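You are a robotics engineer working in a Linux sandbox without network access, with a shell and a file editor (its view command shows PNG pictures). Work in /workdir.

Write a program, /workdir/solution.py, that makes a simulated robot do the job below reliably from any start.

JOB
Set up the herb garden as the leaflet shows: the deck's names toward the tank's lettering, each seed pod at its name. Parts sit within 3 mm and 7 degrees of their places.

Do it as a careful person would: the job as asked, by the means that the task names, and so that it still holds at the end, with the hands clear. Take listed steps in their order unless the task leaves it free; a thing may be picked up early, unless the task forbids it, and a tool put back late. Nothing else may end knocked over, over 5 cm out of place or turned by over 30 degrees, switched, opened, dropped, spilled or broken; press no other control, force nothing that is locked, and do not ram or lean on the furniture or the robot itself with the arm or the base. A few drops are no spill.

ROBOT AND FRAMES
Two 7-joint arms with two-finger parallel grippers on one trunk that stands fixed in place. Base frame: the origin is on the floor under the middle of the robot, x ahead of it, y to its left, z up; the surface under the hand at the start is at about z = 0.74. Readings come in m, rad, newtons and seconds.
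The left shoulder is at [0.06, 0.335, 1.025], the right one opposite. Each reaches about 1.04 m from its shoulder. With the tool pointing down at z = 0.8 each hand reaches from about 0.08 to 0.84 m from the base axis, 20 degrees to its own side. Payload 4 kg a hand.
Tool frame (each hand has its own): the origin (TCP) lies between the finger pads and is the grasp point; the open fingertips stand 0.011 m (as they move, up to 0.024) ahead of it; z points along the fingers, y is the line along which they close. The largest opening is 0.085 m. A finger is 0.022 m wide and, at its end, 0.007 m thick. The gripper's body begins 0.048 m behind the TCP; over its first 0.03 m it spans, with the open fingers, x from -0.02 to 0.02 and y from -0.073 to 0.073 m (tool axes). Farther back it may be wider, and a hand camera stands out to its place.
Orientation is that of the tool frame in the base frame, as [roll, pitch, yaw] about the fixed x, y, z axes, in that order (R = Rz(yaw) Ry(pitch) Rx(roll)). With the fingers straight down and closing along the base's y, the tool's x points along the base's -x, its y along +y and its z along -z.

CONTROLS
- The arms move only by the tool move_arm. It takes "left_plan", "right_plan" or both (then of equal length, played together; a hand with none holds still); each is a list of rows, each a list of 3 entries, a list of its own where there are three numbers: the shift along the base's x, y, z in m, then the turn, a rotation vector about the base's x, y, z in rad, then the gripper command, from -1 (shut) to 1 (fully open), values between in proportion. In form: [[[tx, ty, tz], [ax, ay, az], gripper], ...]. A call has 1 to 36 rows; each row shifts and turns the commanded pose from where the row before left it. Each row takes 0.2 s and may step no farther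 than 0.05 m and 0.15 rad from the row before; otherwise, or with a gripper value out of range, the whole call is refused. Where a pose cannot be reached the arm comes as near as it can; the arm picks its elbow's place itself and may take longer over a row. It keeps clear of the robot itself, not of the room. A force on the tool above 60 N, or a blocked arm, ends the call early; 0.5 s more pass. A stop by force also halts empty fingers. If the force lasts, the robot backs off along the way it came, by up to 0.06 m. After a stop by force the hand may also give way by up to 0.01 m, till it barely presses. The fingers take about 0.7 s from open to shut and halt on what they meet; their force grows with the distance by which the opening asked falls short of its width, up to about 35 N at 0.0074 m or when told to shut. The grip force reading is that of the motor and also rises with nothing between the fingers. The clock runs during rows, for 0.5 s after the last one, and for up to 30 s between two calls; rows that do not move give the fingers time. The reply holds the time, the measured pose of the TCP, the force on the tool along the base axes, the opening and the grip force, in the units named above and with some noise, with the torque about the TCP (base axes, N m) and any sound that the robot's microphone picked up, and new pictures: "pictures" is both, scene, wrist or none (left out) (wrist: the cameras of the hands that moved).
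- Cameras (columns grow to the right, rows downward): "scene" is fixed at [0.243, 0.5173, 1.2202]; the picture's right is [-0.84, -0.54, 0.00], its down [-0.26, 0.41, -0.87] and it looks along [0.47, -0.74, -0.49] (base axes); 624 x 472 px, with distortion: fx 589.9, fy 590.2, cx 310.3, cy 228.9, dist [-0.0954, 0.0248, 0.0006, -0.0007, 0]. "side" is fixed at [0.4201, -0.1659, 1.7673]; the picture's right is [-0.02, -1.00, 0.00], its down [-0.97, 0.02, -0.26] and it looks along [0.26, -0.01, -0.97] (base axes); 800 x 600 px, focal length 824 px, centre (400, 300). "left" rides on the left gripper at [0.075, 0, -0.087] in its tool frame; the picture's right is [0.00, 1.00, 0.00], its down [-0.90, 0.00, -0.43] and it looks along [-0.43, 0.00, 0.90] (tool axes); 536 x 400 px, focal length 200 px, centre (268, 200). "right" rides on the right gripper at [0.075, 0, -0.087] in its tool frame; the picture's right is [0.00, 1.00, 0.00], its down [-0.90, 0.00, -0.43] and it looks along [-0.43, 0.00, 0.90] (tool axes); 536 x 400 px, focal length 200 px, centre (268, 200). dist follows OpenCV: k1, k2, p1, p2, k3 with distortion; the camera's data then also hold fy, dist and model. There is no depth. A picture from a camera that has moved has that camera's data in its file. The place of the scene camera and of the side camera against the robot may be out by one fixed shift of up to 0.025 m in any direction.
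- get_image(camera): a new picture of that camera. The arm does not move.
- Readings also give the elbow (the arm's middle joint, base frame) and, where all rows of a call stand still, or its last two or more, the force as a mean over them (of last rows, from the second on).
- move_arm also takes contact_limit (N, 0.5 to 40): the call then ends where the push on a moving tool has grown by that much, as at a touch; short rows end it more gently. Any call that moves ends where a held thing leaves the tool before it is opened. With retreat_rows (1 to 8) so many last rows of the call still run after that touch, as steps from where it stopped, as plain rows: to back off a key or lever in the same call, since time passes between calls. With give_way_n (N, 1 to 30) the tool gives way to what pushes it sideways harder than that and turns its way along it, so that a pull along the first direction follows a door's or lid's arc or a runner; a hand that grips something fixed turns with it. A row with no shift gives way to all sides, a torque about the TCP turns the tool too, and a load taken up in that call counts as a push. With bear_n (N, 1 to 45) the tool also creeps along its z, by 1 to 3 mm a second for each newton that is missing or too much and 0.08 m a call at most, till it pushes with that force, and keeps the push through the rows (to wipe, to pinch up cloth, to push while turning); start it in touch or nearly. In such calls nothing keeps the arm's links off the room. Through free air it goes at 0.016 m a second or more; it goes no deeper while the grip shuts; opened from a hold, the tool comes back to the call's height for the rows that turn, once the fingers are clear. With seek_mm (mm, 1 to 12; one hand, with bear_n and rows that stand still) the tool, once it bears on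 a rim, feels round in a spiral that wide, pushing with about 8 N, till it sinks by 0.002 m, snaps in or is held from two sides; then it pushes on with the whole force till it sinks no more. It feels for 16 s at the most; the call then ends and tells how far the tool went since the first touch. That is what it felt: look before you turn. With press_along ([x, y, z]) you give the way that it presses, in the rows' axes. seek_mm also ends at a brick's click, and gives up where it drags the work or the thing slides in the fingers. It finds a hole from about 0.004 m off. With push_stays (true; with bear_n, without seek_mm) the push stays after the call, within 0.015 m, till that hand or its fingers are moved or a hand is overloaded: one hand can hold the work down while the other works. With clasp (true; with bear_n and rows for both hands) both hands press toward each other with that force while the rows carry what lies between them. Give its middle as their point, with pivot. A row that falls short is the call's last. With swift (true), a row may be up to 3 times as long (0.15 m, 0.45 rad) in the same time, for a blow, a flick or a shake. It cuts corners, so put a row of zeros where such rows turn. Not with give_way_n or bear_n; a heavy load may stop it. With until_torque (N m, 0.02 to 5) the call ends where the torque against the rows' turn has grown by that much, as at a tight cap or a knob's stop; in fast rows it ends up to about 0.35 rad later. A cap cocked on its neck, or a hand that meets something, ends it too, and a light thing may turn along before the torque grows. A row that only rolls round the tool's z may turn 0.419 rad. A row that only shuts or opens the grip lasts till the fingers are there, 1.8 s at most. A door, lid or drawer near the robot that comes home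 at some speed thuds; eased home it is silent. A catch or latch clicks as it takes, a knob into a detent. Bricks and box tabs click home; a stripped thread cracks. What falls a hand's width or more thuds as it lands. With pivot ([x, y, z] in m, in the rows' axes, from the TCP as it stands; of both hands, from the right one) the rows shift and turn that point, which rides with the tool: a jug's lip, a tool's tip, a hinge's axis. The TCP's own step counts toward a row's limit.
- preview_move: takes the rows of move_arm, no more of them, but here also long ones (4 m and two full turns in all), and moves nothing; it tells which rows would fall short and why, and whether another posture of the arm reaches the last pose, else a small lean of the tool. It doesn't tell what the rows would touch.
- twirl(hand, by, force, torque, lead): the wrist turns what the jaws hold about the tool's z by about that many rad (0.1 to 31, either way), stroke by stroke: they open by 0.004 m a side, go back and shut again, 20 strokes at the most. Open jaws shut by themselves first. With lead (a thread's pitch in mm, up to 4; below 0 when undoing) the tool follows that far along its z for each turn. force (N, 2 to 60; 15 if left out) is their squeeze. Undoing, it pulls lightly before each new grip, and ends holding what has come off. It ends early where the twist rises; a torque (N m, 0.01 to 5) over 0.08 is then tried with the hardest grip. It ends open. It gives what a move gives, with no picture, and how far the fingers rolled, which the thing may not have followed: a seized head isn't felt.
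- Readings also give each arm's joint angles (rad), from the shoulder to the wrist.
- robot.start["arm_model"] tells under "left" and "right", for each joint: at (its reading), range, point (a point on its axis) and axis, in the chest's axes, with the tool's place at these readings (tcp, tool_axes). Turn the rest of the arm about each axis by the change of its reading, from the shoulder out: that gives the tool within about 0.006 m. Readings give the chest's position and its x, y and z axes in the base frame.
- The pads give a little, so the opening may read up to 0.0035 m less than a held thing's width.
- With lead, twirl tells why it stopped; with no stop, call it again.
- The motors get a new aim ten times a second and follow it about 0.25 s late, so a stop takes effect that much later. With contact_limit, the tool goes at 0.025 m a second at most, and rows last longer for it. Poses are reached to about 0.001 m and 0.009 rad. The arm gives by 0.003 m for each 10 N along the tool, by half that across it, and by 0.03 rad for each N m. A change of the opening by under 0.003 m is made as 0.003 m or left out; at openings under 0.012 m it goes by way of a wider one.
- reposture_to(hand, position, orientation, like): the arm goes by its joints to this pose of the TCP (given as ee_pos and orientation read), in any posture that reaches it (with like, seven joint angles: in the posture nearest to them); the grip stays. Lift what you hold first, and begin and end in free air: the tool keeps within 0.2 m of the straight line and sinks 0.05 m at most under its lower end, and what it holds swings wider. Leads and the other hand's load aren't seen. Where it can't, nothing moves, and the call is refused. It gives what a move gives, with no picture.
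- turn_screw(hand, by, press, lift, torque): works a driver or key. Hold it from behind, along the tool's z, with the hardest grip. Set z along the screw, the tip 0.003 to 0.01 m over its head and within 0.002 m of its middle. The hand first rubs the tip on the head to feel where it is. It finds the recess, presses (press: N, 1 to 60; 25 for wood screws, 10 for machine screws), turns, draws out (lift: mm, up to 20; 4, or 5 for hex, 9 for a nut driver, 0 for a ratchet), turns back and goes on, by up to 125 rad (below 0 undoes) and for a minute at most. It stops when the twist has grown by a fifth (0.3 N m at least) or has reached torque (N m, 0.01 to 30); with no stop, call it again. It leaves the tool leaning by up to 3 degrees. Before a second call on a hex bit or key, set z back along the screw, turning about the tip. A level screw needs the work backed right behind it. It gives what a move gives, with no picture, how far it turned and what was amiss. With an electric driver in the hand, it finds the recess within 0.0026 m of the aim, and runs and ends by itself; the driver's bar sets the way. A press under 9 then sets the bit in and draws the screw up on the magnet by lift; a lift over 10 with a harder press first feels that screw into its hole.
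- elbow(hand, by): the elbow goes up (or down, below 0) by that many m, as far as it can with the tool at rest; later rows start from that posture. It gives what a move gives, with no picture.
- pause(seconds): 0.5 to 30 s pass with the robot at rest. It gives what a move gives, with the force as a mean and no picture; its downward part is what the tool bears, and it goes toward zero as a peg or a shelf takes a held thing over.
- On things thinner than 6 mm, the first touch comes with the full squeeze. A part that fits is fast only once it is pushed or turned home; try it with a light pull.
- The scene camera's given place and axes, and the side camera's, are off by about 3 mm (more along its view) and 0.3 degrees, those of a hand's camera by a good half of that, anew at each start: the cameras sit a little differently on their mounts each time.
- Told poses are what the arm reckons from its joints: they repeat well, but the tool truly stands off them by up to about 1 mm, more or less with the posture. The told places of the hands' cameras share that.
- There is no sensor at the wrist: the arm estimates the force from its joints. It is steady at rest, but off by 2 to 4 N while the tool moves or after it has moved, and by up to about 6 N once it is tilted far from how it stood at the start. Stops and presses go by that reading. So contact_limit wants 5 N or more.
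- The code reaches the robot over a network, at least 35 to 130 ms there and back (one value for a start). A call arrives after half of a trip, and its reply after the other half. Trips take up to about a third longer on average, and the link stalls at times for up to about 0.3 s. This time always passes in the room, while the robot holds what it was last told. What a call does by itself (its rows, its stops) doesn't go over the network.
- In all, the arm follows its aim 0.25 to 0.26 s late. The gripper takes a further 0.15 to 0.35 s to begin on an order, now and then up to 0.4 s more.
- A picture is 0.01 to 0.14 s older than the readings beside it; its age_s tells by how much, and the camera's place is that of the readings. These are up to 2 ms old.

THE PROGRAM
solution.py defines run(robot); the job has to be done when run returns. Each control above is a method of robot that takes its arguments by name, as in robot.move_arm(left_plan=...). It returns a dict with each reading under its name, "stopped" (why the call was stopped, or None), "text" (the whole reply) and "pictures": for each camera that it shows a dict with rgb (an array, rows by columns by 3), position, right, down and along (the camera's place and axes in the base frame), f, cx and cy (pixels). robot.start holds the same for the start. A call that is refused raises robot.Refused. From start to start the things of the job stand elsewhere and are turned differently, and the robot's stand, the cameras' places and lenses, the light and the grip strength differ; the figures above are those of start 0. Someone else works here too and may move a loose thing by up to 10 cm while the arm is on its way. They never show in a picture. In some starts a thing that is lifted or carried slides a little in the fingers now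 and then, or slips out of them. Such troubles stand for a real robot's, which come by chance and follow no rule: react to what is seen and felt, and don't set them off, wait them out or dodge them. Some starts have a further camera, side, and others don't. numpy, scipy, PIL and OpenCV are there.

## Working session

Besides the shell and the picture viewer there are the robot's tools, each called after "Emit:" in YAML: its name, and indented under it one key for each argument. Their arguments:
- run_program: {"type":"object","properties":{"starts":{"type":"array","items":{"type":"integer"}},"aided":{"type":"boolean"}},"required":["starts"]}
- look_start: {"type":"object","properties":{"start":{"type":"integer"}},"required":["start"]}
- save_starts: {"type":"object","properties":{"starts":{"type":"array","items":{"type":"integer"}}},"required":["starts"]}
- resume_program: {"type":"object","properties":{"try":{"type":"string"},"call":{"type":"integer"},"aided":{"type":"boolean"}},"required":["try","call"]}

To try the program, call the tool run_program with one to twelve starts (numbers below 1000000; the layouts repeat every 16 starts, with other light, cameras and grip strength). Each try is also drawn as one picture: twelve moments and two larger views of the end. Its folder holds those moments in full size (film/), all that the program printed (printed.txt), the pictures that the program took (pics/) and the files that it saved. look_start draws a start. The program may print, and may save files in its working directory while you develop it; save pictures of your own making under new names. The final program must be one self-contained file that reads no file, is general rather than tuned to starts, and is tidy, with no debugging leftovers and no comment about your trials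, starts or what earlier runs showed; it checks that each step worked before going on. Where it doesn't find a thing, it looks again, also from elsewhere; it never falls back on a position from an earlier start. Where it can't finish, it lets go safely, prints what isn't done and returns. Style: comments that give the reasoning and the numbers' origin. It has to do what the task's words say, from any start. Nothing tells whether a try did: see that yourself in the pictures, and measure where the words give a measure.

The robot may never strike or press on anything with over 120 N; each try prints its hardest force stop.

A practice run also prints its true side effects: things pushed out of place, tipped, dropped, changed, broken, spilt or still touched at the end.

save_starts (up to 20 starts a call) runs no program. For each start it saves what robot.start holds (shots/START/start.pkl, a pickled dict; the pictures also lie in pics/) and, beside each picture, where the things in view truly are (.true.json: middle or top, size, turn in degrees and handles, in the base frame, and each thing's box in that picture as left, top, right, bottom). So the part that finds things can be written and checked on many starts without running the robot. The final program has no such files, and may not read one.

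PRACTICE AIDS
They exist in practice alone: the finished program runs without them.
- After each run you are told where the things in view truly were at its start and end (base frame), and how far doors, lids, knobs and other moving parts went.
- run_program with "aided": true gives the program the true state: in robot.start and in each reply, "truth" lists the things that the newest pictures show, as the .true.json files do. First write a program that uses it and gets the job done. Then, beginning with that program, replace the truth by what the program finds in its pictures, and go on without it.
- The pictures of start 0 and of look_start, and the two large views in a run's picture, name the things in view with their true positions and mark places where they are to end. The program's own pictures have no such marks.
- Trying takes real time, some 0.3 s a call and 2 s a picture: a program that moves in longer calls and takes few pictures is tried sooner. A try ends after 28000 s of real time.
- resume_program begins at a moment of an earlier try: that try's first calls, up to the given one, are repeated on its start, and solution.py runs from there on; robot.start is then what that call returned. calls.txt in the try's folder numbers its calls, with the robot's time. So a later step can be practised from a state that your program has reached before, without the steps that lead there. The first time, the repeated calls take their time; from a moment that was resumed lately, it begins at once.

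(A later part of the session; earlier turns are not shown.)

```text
start 105: the program ran to its end; ended at 812 s after 547 calls; force stops 0; side effects: none; picture: runs/014_start105/film.png
truly, at the start (base frame, m): garden tank middle [0.698, -0.134, 0.77], turned -90.0 degrees; water pump middle [0.535, 0.083, 0.763], turned -103.0 degrees; planting deck middle [0.532, -0.142, 0.754], turned -80.0 degrees; grow basket middle [0.659, 0.062, 0.759], turned -100.0 degrees; basil pod middle [0.452, -0.396, 0.764], turned -75.0 degrees; grow dome middle [0.603, -0.34, 0.758], turned -117.0 degrees; grow basket middle [0.667, 0.137, 0.759], turned -91.0 degrees; dill pod middle [0.526, -0.347, 0.764], turned -83.0 degrees; grow dome middle [0.62, -0.441, 0.758], turned -81.0 degrees; grow basket middle [0.718, 0.046, 0.759], turned -88.0 degrees; chive pod middle [0.448, -0.342, 0.764], turned -77.0 degrees; grow dome middle [0.72, -0.323, 0.758], turned -108.0 degrees; grow basket middle [0.779, 0.095, 0.759], turned -119.0 degrees; thyme pod middle [0.526, -0.449, 0.764], turned -89.0 degrees; grow dome middle [0.696, -0.44, 0.758], turned -73.0 degrees; lamp post middle [0.599, 0.141, 0.747], turned 1.0 degrees
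truly, at the end (base frame, m): garden tank middle [0.698, -0.134, 0.77], turned -90.0 degrees; water pump middle [0.685, -0.134, 0.767], turned -89.0 degrees; planting deck middle [0.685, -0.135, 0.807], turned -90.0 degrees; grow basket middle [0.692, -0.233, 0.795], turned -101.0 degrees; basil pod middle [0.691, -0.038, 0.804], turned -43.0 degrees; grow dome middle [0.692, -0.233, 0.822], turned -102.0 degrees; grow basket middle [0.692, -0.096, 0.795], turned -61.0 degrees; dill pod middle [0.692, -0.096, 0.804], turned -49.0 degrees; grow dome middle [0.692, -0.175, 0.822], turned -50.0 degrees; grow basket middle [0.691, -0.174, 0.795], turned -92.0 degrees; chive pod middle [0.691, -0.175, 0.804], turned -61.0 degrees; grow dome middle [0.692, -0.037, 0.822], turned -122.0 degrees; grow basket middle [0.692, -0.037, 0.795], turned -149.0 degrees; thyme pod middle [0.692, -0.233, 0.804], turned -58.0 degrees; grow dome middle [0.692, -0.096, 0.822], turned -42.0 degrees; lamp post middle [0.753, -0.134, 0.845], turned -90.0 degrees
  (v115) search hood m0.92 n506 seated [751.7 -133.6 900.7 | 2.7 -0.2 -89.6]
The garden is set up.
------------------------------------------------------------------------------------------------------------------------------------------------------------------------------------------------------------------------------------------------------------------------------------------------------------------------------------------------------------------------------------------------------------------------------------------------------------------------------------------------------------------------------------------------------------------------------------------------------------------------------------------------------------------------------------------------------------------------------------------------------------------------------------------------------------------------------------------------------------------------------------------------------------------------------------------------------------------------------------------------------------------------------------------------------------------------------------------------------------------------------------------------------------------------------------------------------------------------------------------------------------------------------------------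------------------------------------------------------------------------------------------------------------------------------------------------------------------------------------------------------------------------------------------------------------------------------------------------------------------------------------------------------------------------------------------------------------------------------------------------------------------------------------------------------------------------------------------------------------------------------------------------------------------------------------------------------------------------------------------------------------------------------------------------------------------------------------------------------------------------------------------------------------------------------------------------------------------------------------------------------------------------------------------------------------------------------------------------------------------------------------------------------------------------------------------------------------------------------------------------------

start 106: the program ran to its end; ended at 818 s after 568 calls; force stops 0; side effects: none; picture: runs/014_start106/film.png
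truly, at the start (base frame, m): garden tank middle [0.71, -0.156, 0.77], turned -96.0 degrees; water pump middle [0.507, 0.02, 0.763], turned -71.0 degrees; planting deck middle [0.503, -0.168, 0.754], turned -90.0 degrees; grow basket middle [0.636, 0.035, 0.759], turned -104.0 degrees; basil pod middle [0.534, -0.485, 0.764], turned -92.0 degrees; grow dome middle [0.605, -0.364, 0.758], turned -87.0 degrees; grow basket middle [0.639, 0.114, 0.759], turned -76.0 degrees; dill pod middle [0.588, -0.275, 0.764], turned -103.0 degrees; grow dome middle [0.592, -0.447, 0.758], turned -90.0 degrees; grow basket middle [0.768, 0.03, 0.759], turned -82.0 degrees; chive pod middle [0.54, -0.441, 0.764], turned -86.0 degrees; grow dome middle [0.768, -0.357, 0.758], turned -83.0 degrees; grow basket middle [0.7, 0.108, 0.759], turned -86.0 degrees; thyme pod middle [0.516, -0.35, 0.764], turned -68.0 degrees; grow dome middle [0.701, -0.427, 0.758], turned -66.0 degrees; lamp post middle [0.56, 0.139, 0.747], turned -2.0 degrees
truly, at the end (base frame, m): garden tank middle [0.71, -0.156, 0.77], turned -96.0 degrees; water pump middle [0.698, -0.154, 0.767], turned -96.0 degrees; planting deck middle [0.697, -0.154, 0.807], turned -96.0 degrees; grow basket middle [0.693, -0.252, 0.795], turned -125.0 degrees; basil pod middle [0.714, -0.056, 0.804], turned -79.0 degrees; grow dome middle [0.7, -0.194, 0.822], turned -63.0 degrees; grow basket middle [0.699, -0.194, 0.795], turned -51.0 degrees; dill pod middle [0.708, -0.115, 0.804], turned -77.0 degrees; grow dome middle [0.693, -0.252, 0.822], turned -66.0 degrees; grow basket middle [0.714, -0.057, 0.795], turned -103.0 degrees; chive pod middle [0.7, -0.194, 0.804], turned -32.0 degrees; grow dome middle [0.714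, -0.057, 0.822], turned -59.0 degrees; grow basket middle [0.707, -0.115, 0.795], turned -50.0 degrees; thyme pod middle [0.693, -0.252, 0.804], turned -55.0 degrees; grow dome middle [0.708, -0.114, 0.822], turned -42.0 degrees; lamp post middle [0.765, -0.161, 0.845], turned -96.0 degrees
  (v118) search hood m0.91 n516 seated [763.8 -160.1 902.2 | 3.1 -0.2 -95.6]
The garden is set up.
----------------------------------------------------------------------------------------------------------------------------------------------------------------------------------------------------------------------------------------------------------------------------------------------------------------------------------------------------------------------------------------------------------------------------------------------------------------------------------------------------------------------------------------------------------------------------------------------------------------------------------------------------------------------------------------------------------------------------------------------------------------------------------------------------------------------------------------------------------------------------------------------------------------------------------------------------------------------------------------------------------------------------------------------------------------------------------------------------------------------------------------------------------------------------------------------------------------------------------------------------------------------------------------------------------------------------------------------------------------------------------------------------------------------------------------------------------------------------------------------------------------------------------------------------------------------------------------------------------------------------------------------------------------------------------------------------------------------------------------------------------------------------------------------------------------------------------------------------------------------------------------------------------------------------------------------------------------------------------------------------------------------------------------------------------------------------------------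--------------------------------------------------------------------------------------------------------------------------------------------------------------------------------------------------------------------------------------------------------------------------------------------------------------------------------------------------------------------------------------------------------

start 107: the program ran to its end; ended at 794 s after 578 calls; force stops 0; side effects: none; picture: runs/014_start107/film.png
truly, at the start (base frame, m): garden tank middle [0.703, -0.171, 0.77], turned -97.0 degrees; water pump middle [0.505, 0.101, 0.763], turned -75.0 degrees; planting deck middle [0.505, -0.149, 0.754], turned -101.0 degrees; grow basket middle [0.673, 0.026, 0.759], turned -80.0 degrees; basil pod middle [0.527, -0.443, 0.764], turned -80.0 degrees; grow dome middle [0.613, -0.362, 0.758], turned -92.0 degrees; grow basket middle [0.652, 0.119, 0.759], turned -107.0 degrees; dill pod middle [0.562, -0.323, 0.764], turned -89.0 degrees; grow dome middle [0.621, -0.442, 0.758], turned -81.0 degrees; grow basket middle [0.785, 0.027, 0.759], turned -94.0 degrees; chive pod middle [0.492, -0.329, 0.764], turned -80.0 degrees; grow dome middle [0.73, -0.36, 0.758], turned -111.0 degrees; grow basket middle [0.756, 0.162, 0.759], turned -77.0 degrees; thyme pod middle [0.479, -0.4, 0.764], turned -108.0 degrees; grow dome middle [0.738, -0.474, 0.758], turned -122.0 degrees; lamp post middle [0.559, 0.099, 0.747], turned 6.0 degrees
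truly, at the end (base frame, m): garden tank middle [0.703, -0.171, 0.77], turned -97.0 degrees; water pump middle [0.69, -0.169, 0.767], turned -97.0 degrees; planting deck middle [0.69, -0.17, 0.807], turned -97.0 degrees; grow basket middle [0.683, -0.268, 0.795], turned -86.0 degrees; basil pod middle [0.708, -0.074, 0.804], turned -41.0 degrees; grow dome middle [0.683, -0.268, 0.822], turned -84.0 degrees; grow basket middle [0.69, -0.21, 0.795], turned -84.0 degrees; dill pod middle [0.7, -0.13, 0.804], turned -66.0 degrees; grow dome middle [0.69, -0.21, 0.822], turned -58.0 degrees; grow basket middle [0.708, -0.073, 0.795], turned -84.0 degrees; chive pod middle [0.689, -0.21, 0.804], turned -74.0 degrees; grow dome middle [0.7, -0.13, 0.822], turned -88.0 degrees; grow basket middle [0.7, -0.131, 0.795], turned -57.0 degrees; thyme pod middle [0.682, -0.268, 0.804], turned -84.0 degrees; grow dome middle [0.709, -0.073, 0.822], turned -84.0 degrees; lamp post middle [0.757, -0.178, 0.845], turned -97.0 degrees
)  (v120) search hood m0.89 n493 seated [756.3 -177.6 902.0 | 3.0 0.0 -96.7]
The garden is set up.
--------------------------------------------------------------------------------------------------------------------------------------------------------------------------------------------------------------------------------------------------------------------------------------------------------------------------------------------------------------------------------------------------------------------------------------------------------------------------------------------------------------------------------------------------------------------------------------------------------------------------------------------------------------------------------------------------------------------------------------------------------------------------------------------------------------------------------------------------------------------------------------------------------------------------------------------------------------------------------------------------------------------------------------------------------------------------------------------------------------------------------------------------------------------------------------------------------------------------------------------------------------------------------------------------------------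----------------------------------------------------------------------------------------------------------------------------------------------------------------------------------------------------------------------------------------------------------------------------------------------------------------------------------------------------------------------------------------------------------------------------------------------------------------------------------------------------------------------------------------------------------------------------------------------------------------------------------------------------------------------------------------------------------------------------------------------------------------------------------------------------------------------------------------------------------------------------------------------------------------------------------------------------------------------------------------------------------------------------------------------------------------------------------------------------------------------------------------------------------------------------------

start 108: the program ran to its end; ended at 798 s after 570 calls; force stops 0; side effects: none; picture: runs/014_start108/film.png
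truly, at the start (base frame, m): garden tank middle [0.695, -0.145, 0.77], turned -107.0 degrees; water pump middle [0.51, 0.09, 0.763], turned -71.0 degrees; planting deck middle [0.496, -0.14, 0.754], turned -88.0 degrees; grow basket middle [0.664, 0.04, 0.759], turned -90.0 degrees; basil pod middle [0.492, -0.387, 0.764], turned -91.0 degrees; grow dome middle [0.618, -0.337, 0.758], turned -107.0 degrees; grow basket middle [0.671, 0.156, 0.759], turned -104.0 degrees; dill pod middle [0.559, -0.341, 0.764], turned -102.0 degrees; grow dome middle [0.607, -0.408, 0.758], turned -85.0 degrees; grow basket middle [0.734, 0.04, 0.759], turned -95.0 degrees; chive pod middle [0.455, -0.348, 0.764], turned -93.0 degrees; grow dome middle [0.763, -0.342, 0.758], turned -84.0 degrees; grow basket middle [0.764, 0.101, 0.759], turned -120.0 degrees; thyme pod middle [0.539, -0.414, 0.764], turned -103.0 degrees; grow dome middle [0.689, -0.4, 0.758], turned -110.0 degrees; lamp post middle [0.603, 0.148, 0.747], turned -9.0 degrees
truly, at the end (base frame, m): garden tank middle [0.695, -0.145, 0.77], turned -107.0 degrees; water pump middle [0.683, -0.14, 0.767], turned -107.0 degrees; planting deck middle [0.683, -0.141, 0.807], turned -107.0 degrees; grow basket middle [0.658, -0.237, 0.795], turned -108.0 degrees; basil pod middle [0.717, -0.049, 0.804], turned -62.0 degrees; grow dome middle [0.676, -0.181, 0.822], turned -94.0 degrees; grow basket middle [0.7, -0.104, 0.795], turned -92.0 degrees; dill pod middle [0.7, -0.104, 0.804], turned -73.0 degrees; grow dome middle [0.658, -0.236, 0.822], turned -76.0 degrees; grow basket middle [0.676, -0.181, 0.795], turned -83.0 degrees; chive pod middle [0.676, -0.182, 0.804], turned -82.0 degrees; grow dome middle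 [0.718, -0.049, 0.822], turned -56.0 degrees; grow basket middle [0.717, -0.049, 0.795], turned -136.0 degrees; thyme pod middle [0.658, -0.237, 0.804], turned -79.0 degrees; grow dome middle [0.701, -0.103, 0.822], turned -80.0 degrees; lamp post middle [0.747, -0.161, 0.845], turned -107.0 degrees
 (v115) search hood m0.90 n513 seated [746.4 -160.7 901.9 | 2.9 -0.4 -107.0]
The garden is set up.
-------------------------------------------------------------------------------------------------------------------------------------------------------------------------------------------------------------------------------------------------------------------------------------------------------------------------------------------------------------------------------------------------------------------------------------------------------------------------------------------------------------------------------------------------------------------------------------------------------------------------------------------------------------------------------------------------------------------------------------------------------------------------------------------------------------------------------------------------------------------------------------------------------------------------------------------------------------------------------------------------------------------------------------------------------------------------------------------------------------------------------------------------------------------------------------------------------------------------------------------------------------------------------------------------------------------------------------------------------------------------------------------------------------------------------------------------------------------------------------------------------------------------------------------------------------------------------------------------------------------------------------------------------------------------------------------------------------------------------------------------------------------------------------------------------------------------------------------------------------------------------------------------------------------------------------------------------------------------------------------------------------------------------------------------------------------------------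-----------------------------------------------------------------------------------------------------------------------------------------------------------------------------------------------------------------------------------------------------------------------------------------------------------------------------------------------------------------------------------------------------------------

start 109: the program ran to its end; ended at 768 s after 542 calls; force stops 0; side effects: none; picture: runs/014_start109/film.png
truly, at the start (base frame, m): garden tank middle [0.671, -0.148, 0.77], turned -95.0 degrees; water pump middle [0.515, 0.029, 0.763], turned -71.0 degrees; planting deck middle [0.515, -0.171, 0.754], turned -90.0 degrees; grow basket middle [0.636, 0.03, 0.759], turned -89.0 degrees; basil pod middle [0.49, -0.393, 0.764], turned -111.0 degrees; grow dome middle [0.618, -0.362, 0.758], turned -117.0 degrees; grow basket middle [0.668, 0.117, 0.759], turned -75.0 degrees; dill pod middle [0.529, -0.344, 0.764], turned -104.0 degrees; grow dome middle [0.559, -0.466, 0.758], turned -82.0 degrees; grow basket middle [0.749, 0.034, 0.759], turned -83.0 degrees; chive pod middle [0.485, -0.335, 0.764], turned -93.0 degrees; grow dome middle [0.795, -0.36, 0.758], turned -61.0 degrees; grow basket middle [0.85, 0.117, 0.759], turned -65.0 degrees; thyme pod middle [0.555, -0.403, 0.764], turned -65.0 degrees; grow dome middle [0.707, -0.345, 0.758], turned -103.0 degrees; lamp post middle [0.58, 0.149, 0.747], turned 13.0 degrees
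truly, at the end (base frame, m): garden tank middle [0.671, -0.148, 0.77], turned -95.0 degrees; water pump middle [0.658, -0.147, 0.767], turned -95.0 degrees; planting deck middle [0.659, -0.147, 0.807], turned -95.0 degrees; grow basket middle [0.656, -0.245, 0.795], turned -110.0 degrees; basil pod middle [0.675, -0.051, 0.804], turned -84.0 degrees; grow dome middle [0.661, -0.185, 0.822], turned -92.0 degrees; grow basket middle [0.661, -0.186, 0.795], turned -65.0 degrees; dill pod middle [0.668, -0.109, 0.804], turned -51.0 degrees; grow dome middle [0.656, -0.245, 0.822], turned -57.0 degrees; grow basket middle [0.668, -0.108, 0.795], turned -103.0 degrees; chive pod middle [0.661, -0.186, 0.804], turned -66.0 degrees; grow dome middle [0.675, -0.05, 0.822], turned -35.0 degrees; grow basket middle [0.674, -0.05, 0.795], turned -115.0 degrees; thyme pod middle [0.656, -0.246, 0.804], turned -54.0 degrees; grow dome middle [0.668, -0.108, 0.822], turned -78.0 degrees; lamp post middle [0.726, -0.153, 0.845], turned -95.0 degrees
  (v115) search hood m0.92 n507 seated [725.3 -152.4 902.3 | 3.1 -0.2 -95.0]
The garden is set up.
---------------------------------------------------------------------------------------------------------------------------------------------------------------------------------------------------------------------------------------------------------------------------------------------------------------------------------------------------------------------------------------------------------------------------------------------------------------------------------------------------------------------------------------------------------------------------------------------------------------------------------------------------------------------------------------------------------------------------------------------------------------------------------------------------------------------------------------------------------------------------------------------------------------------------------------------------------------------------------------------------------------------------------------------------------------------------------------------------------------------------------------------------------------------------------------------------------------------------------------------------------------------------------------------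---------------------------------------------------------------------------------------------------------------------------------------------------------------------------------------------------------------------------------------------------------------------------------------------------------------------------------------------------------------------------------------------------------------------------------------------------------------------------------------------------------------------------------------------------------------------------------------------------------------------------------------------------------------------------------------------------------------------------------------------------------------------------------------------------------------------------------------------------------------------------------------------------------------------------------------------------------------------------------------------------------------------------------------------------------------------------------------------------------------------------------------------------------------------------------------------------

start 110: the program ran to its end; ended at 815 s after 559 calls; force stops 0; side effects: none; picture: runs/014_start110/film.png
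truly, at the start (base frame, m): garden tank middle [0.717, -0.129, 0.77], turned -80.0 degrees; water pump middle [0.529, 0.023, 0.763], turned -56.0 degrees; planting deck middle [0.542, -0.167, 0.754], turned -93.0 degrees; grow basket middle [0.604, 0.054, 0.759], turned -81.0 degrees; basil pod middle [0.458, -0.387, 0.764], turned -62.0 degrees; grow dome middle [0.615, -0.35, 0.758], turned -83.0 degrees; grow basket middle [0.598, 0.131, 0.759], turned -96.0 degrees; dill pod middle [0.441, -0.269, 0.764], turned -105.0 degrees; grow dome middle [0.597, -0.461, 0.758], turned -78.0 degrees; grow basket middle [0.667, 0.088, 0.759], turned -69.0 degrees; chive pod middle [0.519, -0.34, 0.764], turned -96.0 degrees; grow dome middle [0.723, -0.34, 0.758], turned -79.0 degrees; grow basket middle [0.754, 0.151, 0.759], turned -86.0 degrees; thyme pod middle [0.53, -0.42, 0.764], turned -91.0 degrees; grow dome middle [0.673, -0.459, 0.758], turned -92.0 degrees; lamp post middle [0.528, 0.147, 0.747], turned 15.0 degrees
truly, at the end (base frame, m): garden tank middle [0.717, -0.129, 0.77], turned -80.0 degrees; water pump middle [0.704, -0.131, 0.767], turned -80.0 degrees; planting deck middle [0.704, -0.131, 0.807], turned -80.0 degrees; grow basket middle [0.727, -0.226, 0.795], turned -99.0 degrees; basil pod middle [0.694, -0.034, 0.804], turned -34.0 degrees; grow dome middle [0.717, -0.169, 0.822], turned -58.0 degrees; grow basket middle [0.717, -0.169, 0.795], turned -95.0 degrees; dill pod middle [0.704, -0.09, 0.804], turned -98.0 degrees; grow dome middle [0.727, -0.226, 0.822], turned -53.0 degrees; grow basket middle [0.704, -0.09, 0.795], turned -31.0 degrees; chive pod middle [0.717, -0.17, 0.804], turned -85.0 degrees; grow dome middle [0.694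, -0.034, 0.822], turned -69.0 degrees; grow basket middle [0.694, -0.034, 0.795], turned -108.0 degrees; thyme pod middle [0.727, -0.226, 0.804], turned -76.0 degrees; grow dome middle [0.704, -0.089, 0.822], turned -52.0 degrees; lamp post middle [0.771, -0.119, 0.845], turned -80.0 degrees
)  (v115) search hood m0.91 n507 seated [770.1 -119.1 902.2 | 3.0 0.1 -80.3]
The garden is set up.
---------------------------------------------------------------------------------------------------------------------------------------------------------------------------------------------------------------------------------------------------------------------------------------------------------------------------------------------------------------------------------------------------------------------------------------------------------------------------------------------------------------------------------------------------------------------------------------------------------------------------------------------------------------------------------------------------------------------------------------------------------------------------------------------------------------------------------------------------------------------------------------------------------------------------------------------------------------------------------------------------------------------------------------------------------------------------------------------------------------------------------------------------------------------------------------------------------------------------------------------------------------------------------------------------------------------------------------------------------------------------------------------------------------------------------------------------------------------------------------------------------------------------------------------------------------------------------------------------------------------------------------------------------------------------------------------------------------------------------------------------------------------------------------------------------------------------------------------------------------------------------------------------------------------------------------------------------------------------------------------------------------------------------------------------------------------------------------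---------------------------------------------------------------------------------------------------------------------------------------------------------------------------------------------------------------------------------------------------------------------------------------------------------------------------------------------------------------------------------------------------------

start 111: the program ran to its end; ended at 764 s after 559 calls; force stops 0; side effects: none; picture: runs/014_start111/film.png
truly, at the start (base frame, m): garden tank middle [0.686, -0.142, 0.77], turned -88.0 degrees; water pump middle [0.519, 0.108, 0.763], turned -57.0 degrees; planting deck middle [0.49, -0.14, 0.754], turned -88.0 degrees; grow basket middle [0.678, 0.047, 0.759], turned -82.0 degrees; basil pod middle [0.461, -0.409, 0.764], turned -112.0 degrees; grow dome middle [0.621, -0.359, 0.758], turned -77.0 degrees; grow basket middle [0.651, 0.113, 0.759], turned -85.0 degrees; dill pod middle [0.555, -0.314, 0.764], turned -76.0 degrees; grow dome middle [0.607, -0.436, 0.758], turned -88.0 degrees; grow basket middle [0.782, 0.048, 0.759], turned -56.0 degrees; chive pod middle [0.585, -0.238, 0.764], turned -91.0 degrees; grow dome middle [0.782, -0.336, 0.758], turned -96.0 degrees; grow basket middle [0.769, 0.115, 0.759], turned -62.0 degrees; thyme pod middle [0.507, -0.394, 0.764], turned -79.0 degrees; grow dome middle [0.715, -0.434, 0.758], turned -55.0 degrees; lamp post middle [0.592, 0.104, 0.747], turned 2.0 degrees
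truly, at the end (base frame, m): garden tank middle [0.686, -0.142, 0.77], turned -88.0 degrees; water pump middle [0.673, -0.142, 0.767], turned -88.0 degrees; planting deck middle [0.673, -0.142, 0.807], turned -88.0 degrees; grow basket middle [0.683, -0.24, 0.795], turned -67.0 degrees; basil pod middle [0.675, -0.045, 0.804], turned -80.0 degrees; grow dome middle [0.68, -0.182, 0.822], turned -60.0 degrees; grow basket middle [0.681, -0.182, 0.795], turned -52.0 degrees; dill pod middle [0.678, -0.102, 0.804], turned -60.0 degrees; grow dome middle [0.682, -0.24, 0.822], turned -71.0 degrees; grow basket middle [0.678, -0.101, 0.795], turned -84.0 degrees; chive pod middle [0.681, -0.182, 0.804], turned -26.0 degrees; grow dome middle [0.677, -0.044, 0.822], turned -64.0 degrees; grow basket middle [0.676, -0.044, 0.795], turned -76.0 degrees; thyme pod middle [0.683, -0.24, 0.804], turned -62.0 degrees; grow dome middle [0.678, -0.101, 0.822], turned -22.0 degrees; lamp post middle [0.741, -0.14, 0.845], turned -88.0 degrees
  (v115) search hood m0.94 n511 seated [739.6 -139.7 901.9 | 2.9 -0.1 -87.8]
The garden is set up.
---------------------------------------------------------------------------------------------------------------------------------------------------------------------------------------------------------------------------------------------------------------------------------------------------------------------------------------------------------------------------------------------------------------------------------------------------------------------------------------------------------------------------------------------------------------------------------------------------------------------------------------------------------------------------------------------------------------------------------------------------------------------------------------------------------------------------------------------------------------------------------------------------------------------------------------------------------------------------------------------------------------------------------------------------------------------------------------------------------------------------------------------------------------------------------------------------------------------------------------------------------------------------------------------------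---------------------------------------------------------------------------------------------------------------------------------------------------------------------------------------------------------------------------------------------------------------------------------------------------------------------------------------------------------------------------------------------------------------------------------------------------------------------------------------------------------------------------------------------------------------------------------------------------------------------------------------------------------------------------------------------------------------------------------------------------------------------------------------------------------------------------------------------------------------------------------------------------------------------------------------------------------------------------------------------------------------------------------------------------------------------------------------------------------------------------------------------------------------------------------------------
```

```bash
cd /workdir && ls && wc -l src/* && cat lg.sh && cat build.sh
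```

```text
build.sh
dev
lg.sh
mont.py
pics
runs
shots
solution.py
src
start0
tr.py
v
  216 src/10_geometry.py
  103 src/20_parts.py
  266 src/30_vision.py
  106 src/40_search.py
  151 src/50_arm.py
  163 src/60_plan.py
  187 src/65_bench.py
  327 src/70_job.py
 1519 total
#!/bin/bash
# short log of a run: lg.sh RUN [regex]
grep -v '^-*$' runs/$1/printed.txt | grep -E "${2:-^==|DOUBT|SLIDE|SETBACK|^The|^Not|^Stop|search|down [1-9]|PUSH|short:|Error|left the|thud|mount|leaflet}" | sed 's/  */ /g; s/(v[0-9]*) (v[0-9]*) (v/(v/g' | cut -c1-${W:-150}
#!/bin/bash
# usage: build.sh final | build.sh dev [extra files]
cd /workdir
if [ "$1" = final ]; then cat src/[0-9]*.py | grep -v '#dev$' > solution.py
else shift; cat src/[0-9]*.py dev/hooks.py "$@" > solution.py; fi
python -m pyflakes solution.py 2>/dev/null; python -c "import ast;ast.parse(open('solution.py').read())"; wc -l solution.py
```

```bash
cd /workdir && cat src/70_job.py
```

```text
# ---------------------------------------------------------------- the job

TRIES = 8       # for each part
# Where the hands go to picture the table: each view takes in about 0.5 by 0.3 m.
SURVEY = {"left": ((0.44, 0.18), (0.62, 0.18), (0.60, -0.03), (0.44, -0.03)),
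          "right": ((0.44, -0.26), (0.62, -0.26), (0.62, -0.50), (0.44, -0.50))}


class Job:
    def __init__(self, robot):
        self.right, self.left = self.arms = Arm(robot, "right"), Arm(robot, "left")
        self.bench = Bench()

    # ------------------------------------------------------------ getting about and looking

    def park(self, arm):
        spot = np.array([0.42, 0.40 * arm.side, 1.02])
        if np.linalg.norm(arm.aim[:3, 3] - spot) > 0.03:
            rest = tool_pose(spot, azimuth_of(arm.aim) - 0.5 * arm.twist(arm.aim), 0)
            arm.move(*arm.route(arm.aim, rest, self.bench.obstacles))

    def make_way(self, arm):
        self.park(self.left if arm is self.right else self.right)

    def look_from(self, arm, tools):
        """Pictures from those of the tool poses that the arm can reach."""
        self.make_way(arm)
        views = []
        for tool in tools:
            route = arm.route(arm.aim, tool, self.bench.obstacles)
            if arm.can_follow(route):
                arm.move(*route)
                views.append(arm.look())
        return views

    def survey(self, arm, aside=0.0):
        tools = [tool_pose((x, y + aside * arm.side, TABLE_Z + 0.2), 0, 22 * DEG) for x, y in SURVEY[arm.name]]
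        return self.look_from(arm, [raised(tool, self.bench.obstacles) for tool in tools])

    def look_around(self, point):
        arm = self.left if point[1] > -0.03 else self.right
        return self.look_from(arm, viewpoints(arm, point, self.bench.obstacles))

    def take_stock(self):
        """Looks for what is lost: round where it was last, then all over the table, then further out."""
        bench = self.bench
        for aside in (None, None, 0.0, 0.12):
            for part in list(bench.lost) if aside is None else bench.lost[:1]:
                if part in bench.lost:
                    views = (self.look_around(part.middle) if aside is None else
                             self.survey(self.left, aside) + self.survey(self.right, aside))
                    if views:
                        bench.review(views)
                        bench.search(views)
        for seat in bench.seats:
            if seat.part in bench.lost and seat.felt_home:
                print(f"The {seat.kind} doesn't show well; it was felt to go home and is nowhere else.")
                bench.accept(seat.part)
            elif seat.part in bench.lost:
                bench.unseat(seat.part)

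    def calibrate(self, arm, deck):
        """Finds how the arm's camera sits, from three sides of the deck. Returns the pictures."""
        for _ in range(3):
            views = self.look_from(arm, [tool_pose(deck.middle + 0.075 * Z, -arm.side * azimuth * DEG, lean * DEG)
                                         for azimuth, lean in ((110, 0), (20, 18), (-70, 0))])
            if len(views) < 2:
                raise Setback("the deck is out of reach")
            mount, found = fit_mount(deck, views, self.bench.but(deck))
            note("mount", arm.name, desc(mount), round(found.match, 2), len(views), vs(Part("deck", found.pose)))  #dev
            if found.match > CERTAIN:
                arm.mount, deck.pose = mount, found.pose
                break
            found = find("deck", resting("deck", TABLE_Z), views[-1:], [])      # it was moved meanwhile
            if found.score > FOUND:
                deck.pose = found.pose
        return views

    def prepare(self):
        """Finds the kit, trues the cameras and reads the deck. Tells whether the deck was found."""
        bench = self.bench
        for aside in (0.0, 0.12):
            shots = [(arm, view) for arm in (self.left, self.right) for view in self.survey(arm, aside)]
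            views = [view for _, view in shots]
            found = find("deck", resting("deck", TABLE_Z), views, [])
            if found.score > FOUND:
                break
        else:
            return False
        deck = next(part for part in bench.lost if part.kind == "deck")
        deck.pose = found.pose
        bench.accept(deck)
        self.calibrate(self.right, deck)
        herbs = read_herbs(deck, self.calibrate(self.left, deck))
        for arm, view in shots:
            view.remount(arm.mount)
        bench.search(views)
        found = find("leaflet", resting("leaflet", TABLE_Z + 4 * MM), views, bench.parts)
        note(herbs, "leaflet", found.match, desc(found.pose))  #dev
        if found.score > FOUND and found.pose[0, 2] > 0:        # it leans away from the robot
            bench.parts.append(Part("leaflet", found.pose))
        self.take_stock()
        bench.seats = leaflet_order(herbs)
        bench.seats[0].part = next(iter(bench.loose("tank")), None)
        return True

    # ------------------------------------------------------------ one part

    def feasible(self, part, options):
        """The first of the plans that its arm can follow, by the robot's own preview."""
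        bench = self.bench
        note(" options", len(options))  #dev
        while options:
            plan, arm = options[0], options[0].arm
            self.make_way(arm)
            if arm.can_follow(arm.route(arm.aim, plan.pick, bench.parts)
                              + arm.route(plan.pick, plan.put, bench.but(part), plan.hanging)):
                return plan
            options = [other for other in options[:200] if not other.is_like(plan)]

    def choose(self, seat):
        """A loose part for the seat and a plan for it.

        Seats are filled from the left, so the part that is worst for the right arm goes first.
        """
        bench = self.bench
        for part in sorted(bench.loose(seat.kind), key=lambda part: -np.linalg.norm(part.middle - self.right.shoulder)):
            plan = self.feasible(part, sorted(plans(self.arms, part, seat.pose, bench.parts),
                                              key=lambda plan: plan.cost + sum(map(plan.is_like, seat.failures))))
            if plan:
                return part, plan

    def detour(self, seat):
        """Where no part can go to the seat directly: a plan to set one down better, or to clear its neighbours."""
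        bench = self.bench
        for wanted in bench.loose(seat.kind):
            near = [part for part in bench.but(wanted) if part.kind not in ("tank", "leaflet") and not bench.seat_of(part)
                    and np.linalg.norm(part.middle - wanted.middle) < 0.1]
            for part in [wanted, *sorted(near, key=lambda part: np.linalg.norm(part.middle - wanted.middle))]:
                for stop in stopovers(part, bench.parts):
                    options = plans(self.arms, part, stop, bench.parts)
                    if options and (part is not wanted or stop[2, 2] > part.pose[2, 2] + 0.5
                                    or plans(self.arms, Part(part.kind, stop), seat.pose, bench.but(part))):
                        plan = self.feasible(part, options)
                        if plan:
                            return part, plan

    def pick(self, part, plan):
        """Takes the part. Returns its pose in the tool's frame."""
        arm, bench = plan.arm, self.bench
        part.pose, arm.opening = plan.start, plan.width + 2 * PLAY
        arm.move(*arm.route(arm.aim, plan.pick, bench.parts)[:-1])
        view = arm.look()
        seen = bench.refit(part, [view], 6 * MM).score > FOUND
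        if bench.review([view]) or not seen or np.linalg.norm(part.pose[:3, 3] - plan.start[:3, 3]) > 5 * MM:
            raise Setback("things aren't where they were")
        if not arm.feel(part.pose @ plan.grip, 10 * MM):
            raise Setback("the fingers met something")
        arm.settle(part.pose @ plan.grip, 0.6 * MM)
        if bench.refit(part, [arm.look()], 3 * MM).refuted:
            raise Setback("it isn't between the fingers")
        arm.settle(part.pose @ plan.grip, 0.6 * MM)
        arm.set_opening(max(0, plan.width - HANDLING[part.kind].squeeze * MM))
        note(" gap", arm.gap, arm.reply[arm.name + "_gripper_force"])  #dev
        if not plan.width - 2.7 * MM < arm.gap < plan.width + 2 * MM:
            raise Setback("the jaws didn't close on it as they should")
        arm.held_gap = arm.gap
        # The jaws centre the part and square it to the pads; along them it stays where it was seen.
        error = inverse(arm.pose) @ part.pose @ plan.grip
        return shift(error[:3, 3] * (X + Z)) @ turn(rotation_between(np.eye(4), error) * Y) @ inverse(plan.grip)

    def in_hand(self, arm, part, hold, view):
        part.pose = view.tool @ hold
        hinge = inverse(hold)[:3, 3]
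        found = fit(part.shape, part.pose, [view], [3 * MM, 0.5 * MM, 2 * MM, 0.5 * DEG, 3 * DEG, 0.5 * DEG],
                    self.bench.but(part), axes=view.tool[:3, :3], hinge=hinge)
        note(" held", part.kind, f"m{found.match:.2f} n{found.count:.0f}", dpose(hold, inverse(view.tool) @ found.pose), vs(Part(part.kind, found.pose)), "was", vs(part, view.tool))  #dev
        if found.count > 80 and found.match > 0.6 and part.kind not in ROUND:
            part.pose = found.pose
        return inverse(view.tool) @ part.pose

    def sight_seat(self, arm, part, hold, seat, play):
        """Looks at the seat and at the part in the hand. Returns the hold as it is now."""
        bench, view = self.bench, arm.look()
        hold = self.in_hand(arm, part, hold, view)
        landmark, before = bench.landmark, seat.pose
        if bench.refit(landmark, [view], play).refuted or np.linalg.norm(seat.pose[:3, 3] - before[:3, 3]) > 10 * MM:
            raise Setback("the garden isn't where it was")
        if seat.under.part is not landmark and seat.under.kind != "post":
            bench.refit(seat.under.part, [view], 2 * MM)
        return hold

    def insert(self, arm, part, put, plan):
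        """Lowers the part into its seat, trying all round the aim if it lands on the rim.

        Tells whether it went all the way; else it is far enough in to fall home.
        """
        depth = HANDLING[part.kind].depth * MM
        # Where the fingers would land on the deck before the part is home, it falls the last bit.
        body, others = gripper_points(plan.width), self.bench.but(part)
        short = next((k * MM for k in range(6) if crowding(apply(lifted(put, (k - 0.5) * MM), body), others) < np.inf),
                     6 * MM)
        start = depth + 3 * MM
        for k in range(25):
            # A sunflower spiral: 1.2 mm between neighbours, which is less than any seat's play.
            above = shift(0.65 * MM * np.sqrt(k) * np.array([np.cos(2.4 * k), np.sin(2.4 * k)]), start) @ put
            arm.move(lifted(arm.aim, max(0, above[2, 3] - arm.aim[2, 3])), above, step=20 * MM)
            arm.settle(above)
            arm.feel(lifted(arm.aim, (short or -3 * MM) - start), 2 * MM)
            high = arm.pose[2, 3] - put[2, 3]
            note(" down", k, f"short {short / MM:.0f}", dpose(put, arm.pose), vs(Part(part.kind, put @ inverse(plan.grip))))  #dev
            if high < max(depth / 2, short + 2 * MM) or high < depth - 12 * MM:
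                return high < short + 2 * MM
            start = max(start, high + 3 * MM)
        raise Setback("it doesn't go in")

    def put(self, part, plan, hold, seat):
        arm, bench = plan.arm, self.bench
        others = bench.but(part)
        arm.rise(others, plan.hanging)
        hold = self.in_hand(arm, part, hold, arm.look())  #dev

        def over(height):
            return lifted(nearest_like(part.kind, seat.pose, plan.goal) @ inverse(hold), height)

        arm.move(*arm.route(arm.aim, over(0), others, plan.hanging)[:-1])
        hold = self.sight_seat(arm, part, hold, seat, 6 * MM)
        above = over((HANDLING[part.kind].depth + 7) * MM)
        arm.move(raised(above, others, plan.hanging))
        if not arm.feel(above, 5 * MM):
            raise Setback("it met something on the way down")
        arm.settle(above)
        hold = self.sight_seat(arm, part, hold, seat, 2 * MM)
        seat.felt_home = self.insert(arm, part, over(0), plan)
        part.pose = nearest_like(part.kind, seat.pose, plan.goal)
        arm.set_opening(plan.width + 8 * MM)
        arm.rise(bench.parts)
        found = bench.refit(part, [arm.look()], 2 * MM)
        seat.part = part
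        # One view can't tell how the post and the hood lean.
        if not (seat.felt_home and found.score > FOUND and seat.holds(found.pose)) or part.kind in ("post", "hood"):
            bench.doubt(part)

    def set_down(self, part, plan, tool):
        """Lowers the part in the hand till it stands; tool is the pose at which it should."""
        arm, bench = plan.arm, self.bench
        arm.move(*arm.route(arm.aim, tool, bench.but(part) + bench.lost, plan.hanging)[:-1])
        arm.feel(lifted(tool, -2 * MM), 3 * MM)

    def let_go(self, part, plan):
        """Opens the hand and withdraws it. Where the part lies now has to be seen anew."""
        arm, bench = plan.arm, self.bench
        if arm.gap < plan.width + 3 * MM:       # it was in the hand, so it is somewhere below
            part.pose = shift(arm.pose[:2, 3] - plan.pick[:2, 3], 0) @ plan.start
        arm.set_opening(plan.width + 2 * PLAY)
        bench.doubt(part)
        arm.rise(bench.obstacles)

    def recover(self, part, plan, seat):
        """After a setback. What is still held goes back to where it was taken."""
        arm, bench = plan.arm, self.bench
        at_seat = np.linalg.norm(arm.pose[:2, 3] - (seat.pose @ plan.grip)[:2, 3]) < 0.06 and arm.gap < plan.width + 3 * MM
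        fell = not arm.held_gap
        with suppress(Setback):
            if arm.held_gap:
                self.set_down(part, plan, plan.pick)
        self.let_go(part, plan)
        if at_seat:     # the seat may not be where it was thought, or the part may have dropped into it
            bench.doubt(bench.landmark)
            if seat.under.kind != "tank":
                bench.doubt(seat.under.part)
            if fell and part.kind == seat.kind:
                part.pose, seat.part, seat.felt_home = seat.pose, part, False

    def install(self, seat):
        """One go at filling a seat. Tells whether another is worth it."""
        direct = self.choose(seat)
        part, plan = direct or self.detour(seat) or (None, None)
        if not plan:
            print(f"There is no way to take the {seat.kind} to its place.")
            return False
        note("==", part.kind, "DETOUR" * (not direct), plan.arm.name, f"cost {plan.cost:.1f}", tdesc(plan.arm, plan.pick), "->", tdesc(plan.arm, plan.put), DEV["time"])  #dev
        try:
            hold = self.pick(part, plan)
            if direct:
                self.put(part, plan, hold, seat)
            else:
                self.set_down(part, plan, plan.goal @ inverse(hold))
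                self.let_go(part, plan)
        except Setback as setback:
            print(f"The {part.kind}: {setback}.")
            note(" SETBACK", vs(part))  #dev
            self.recover(part, plan, seat)
        self.take_stock()
        if not seat.part:
            seat.failures.append(plan)
        return len(seat.failures) < TRIES

    # ------------------------------------------------------------ all parts

    def empty_seats(self):
        return [seat for seat in self.bench.seats if not seat.part]

    def assemble(self):
        going = self.prepare()
        while going and self.bench.landmark and self.empty_seats():
            going = self.install(self.empty_seats()[0])

    def report(self):
        missing = [seat.kind for seat in self.empty_seats()] if self.bench.seats else list(KIT)
        if self.bench.lost:
            print("Not found: " + ", ".join(part.kind for part in self.bench.lost))
        print("Not in place: " + ", ".join(missing) if missing else "The garden is set up.")


def run(robot):
    job = Job(robot)
    try:
        job.assemble()
    except Setback as setback:
        print(f"Stopped: {setback}.")
    for arm in job.arms:
        with suppress(Setback):
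            job.park(arm)
    job.report()
```

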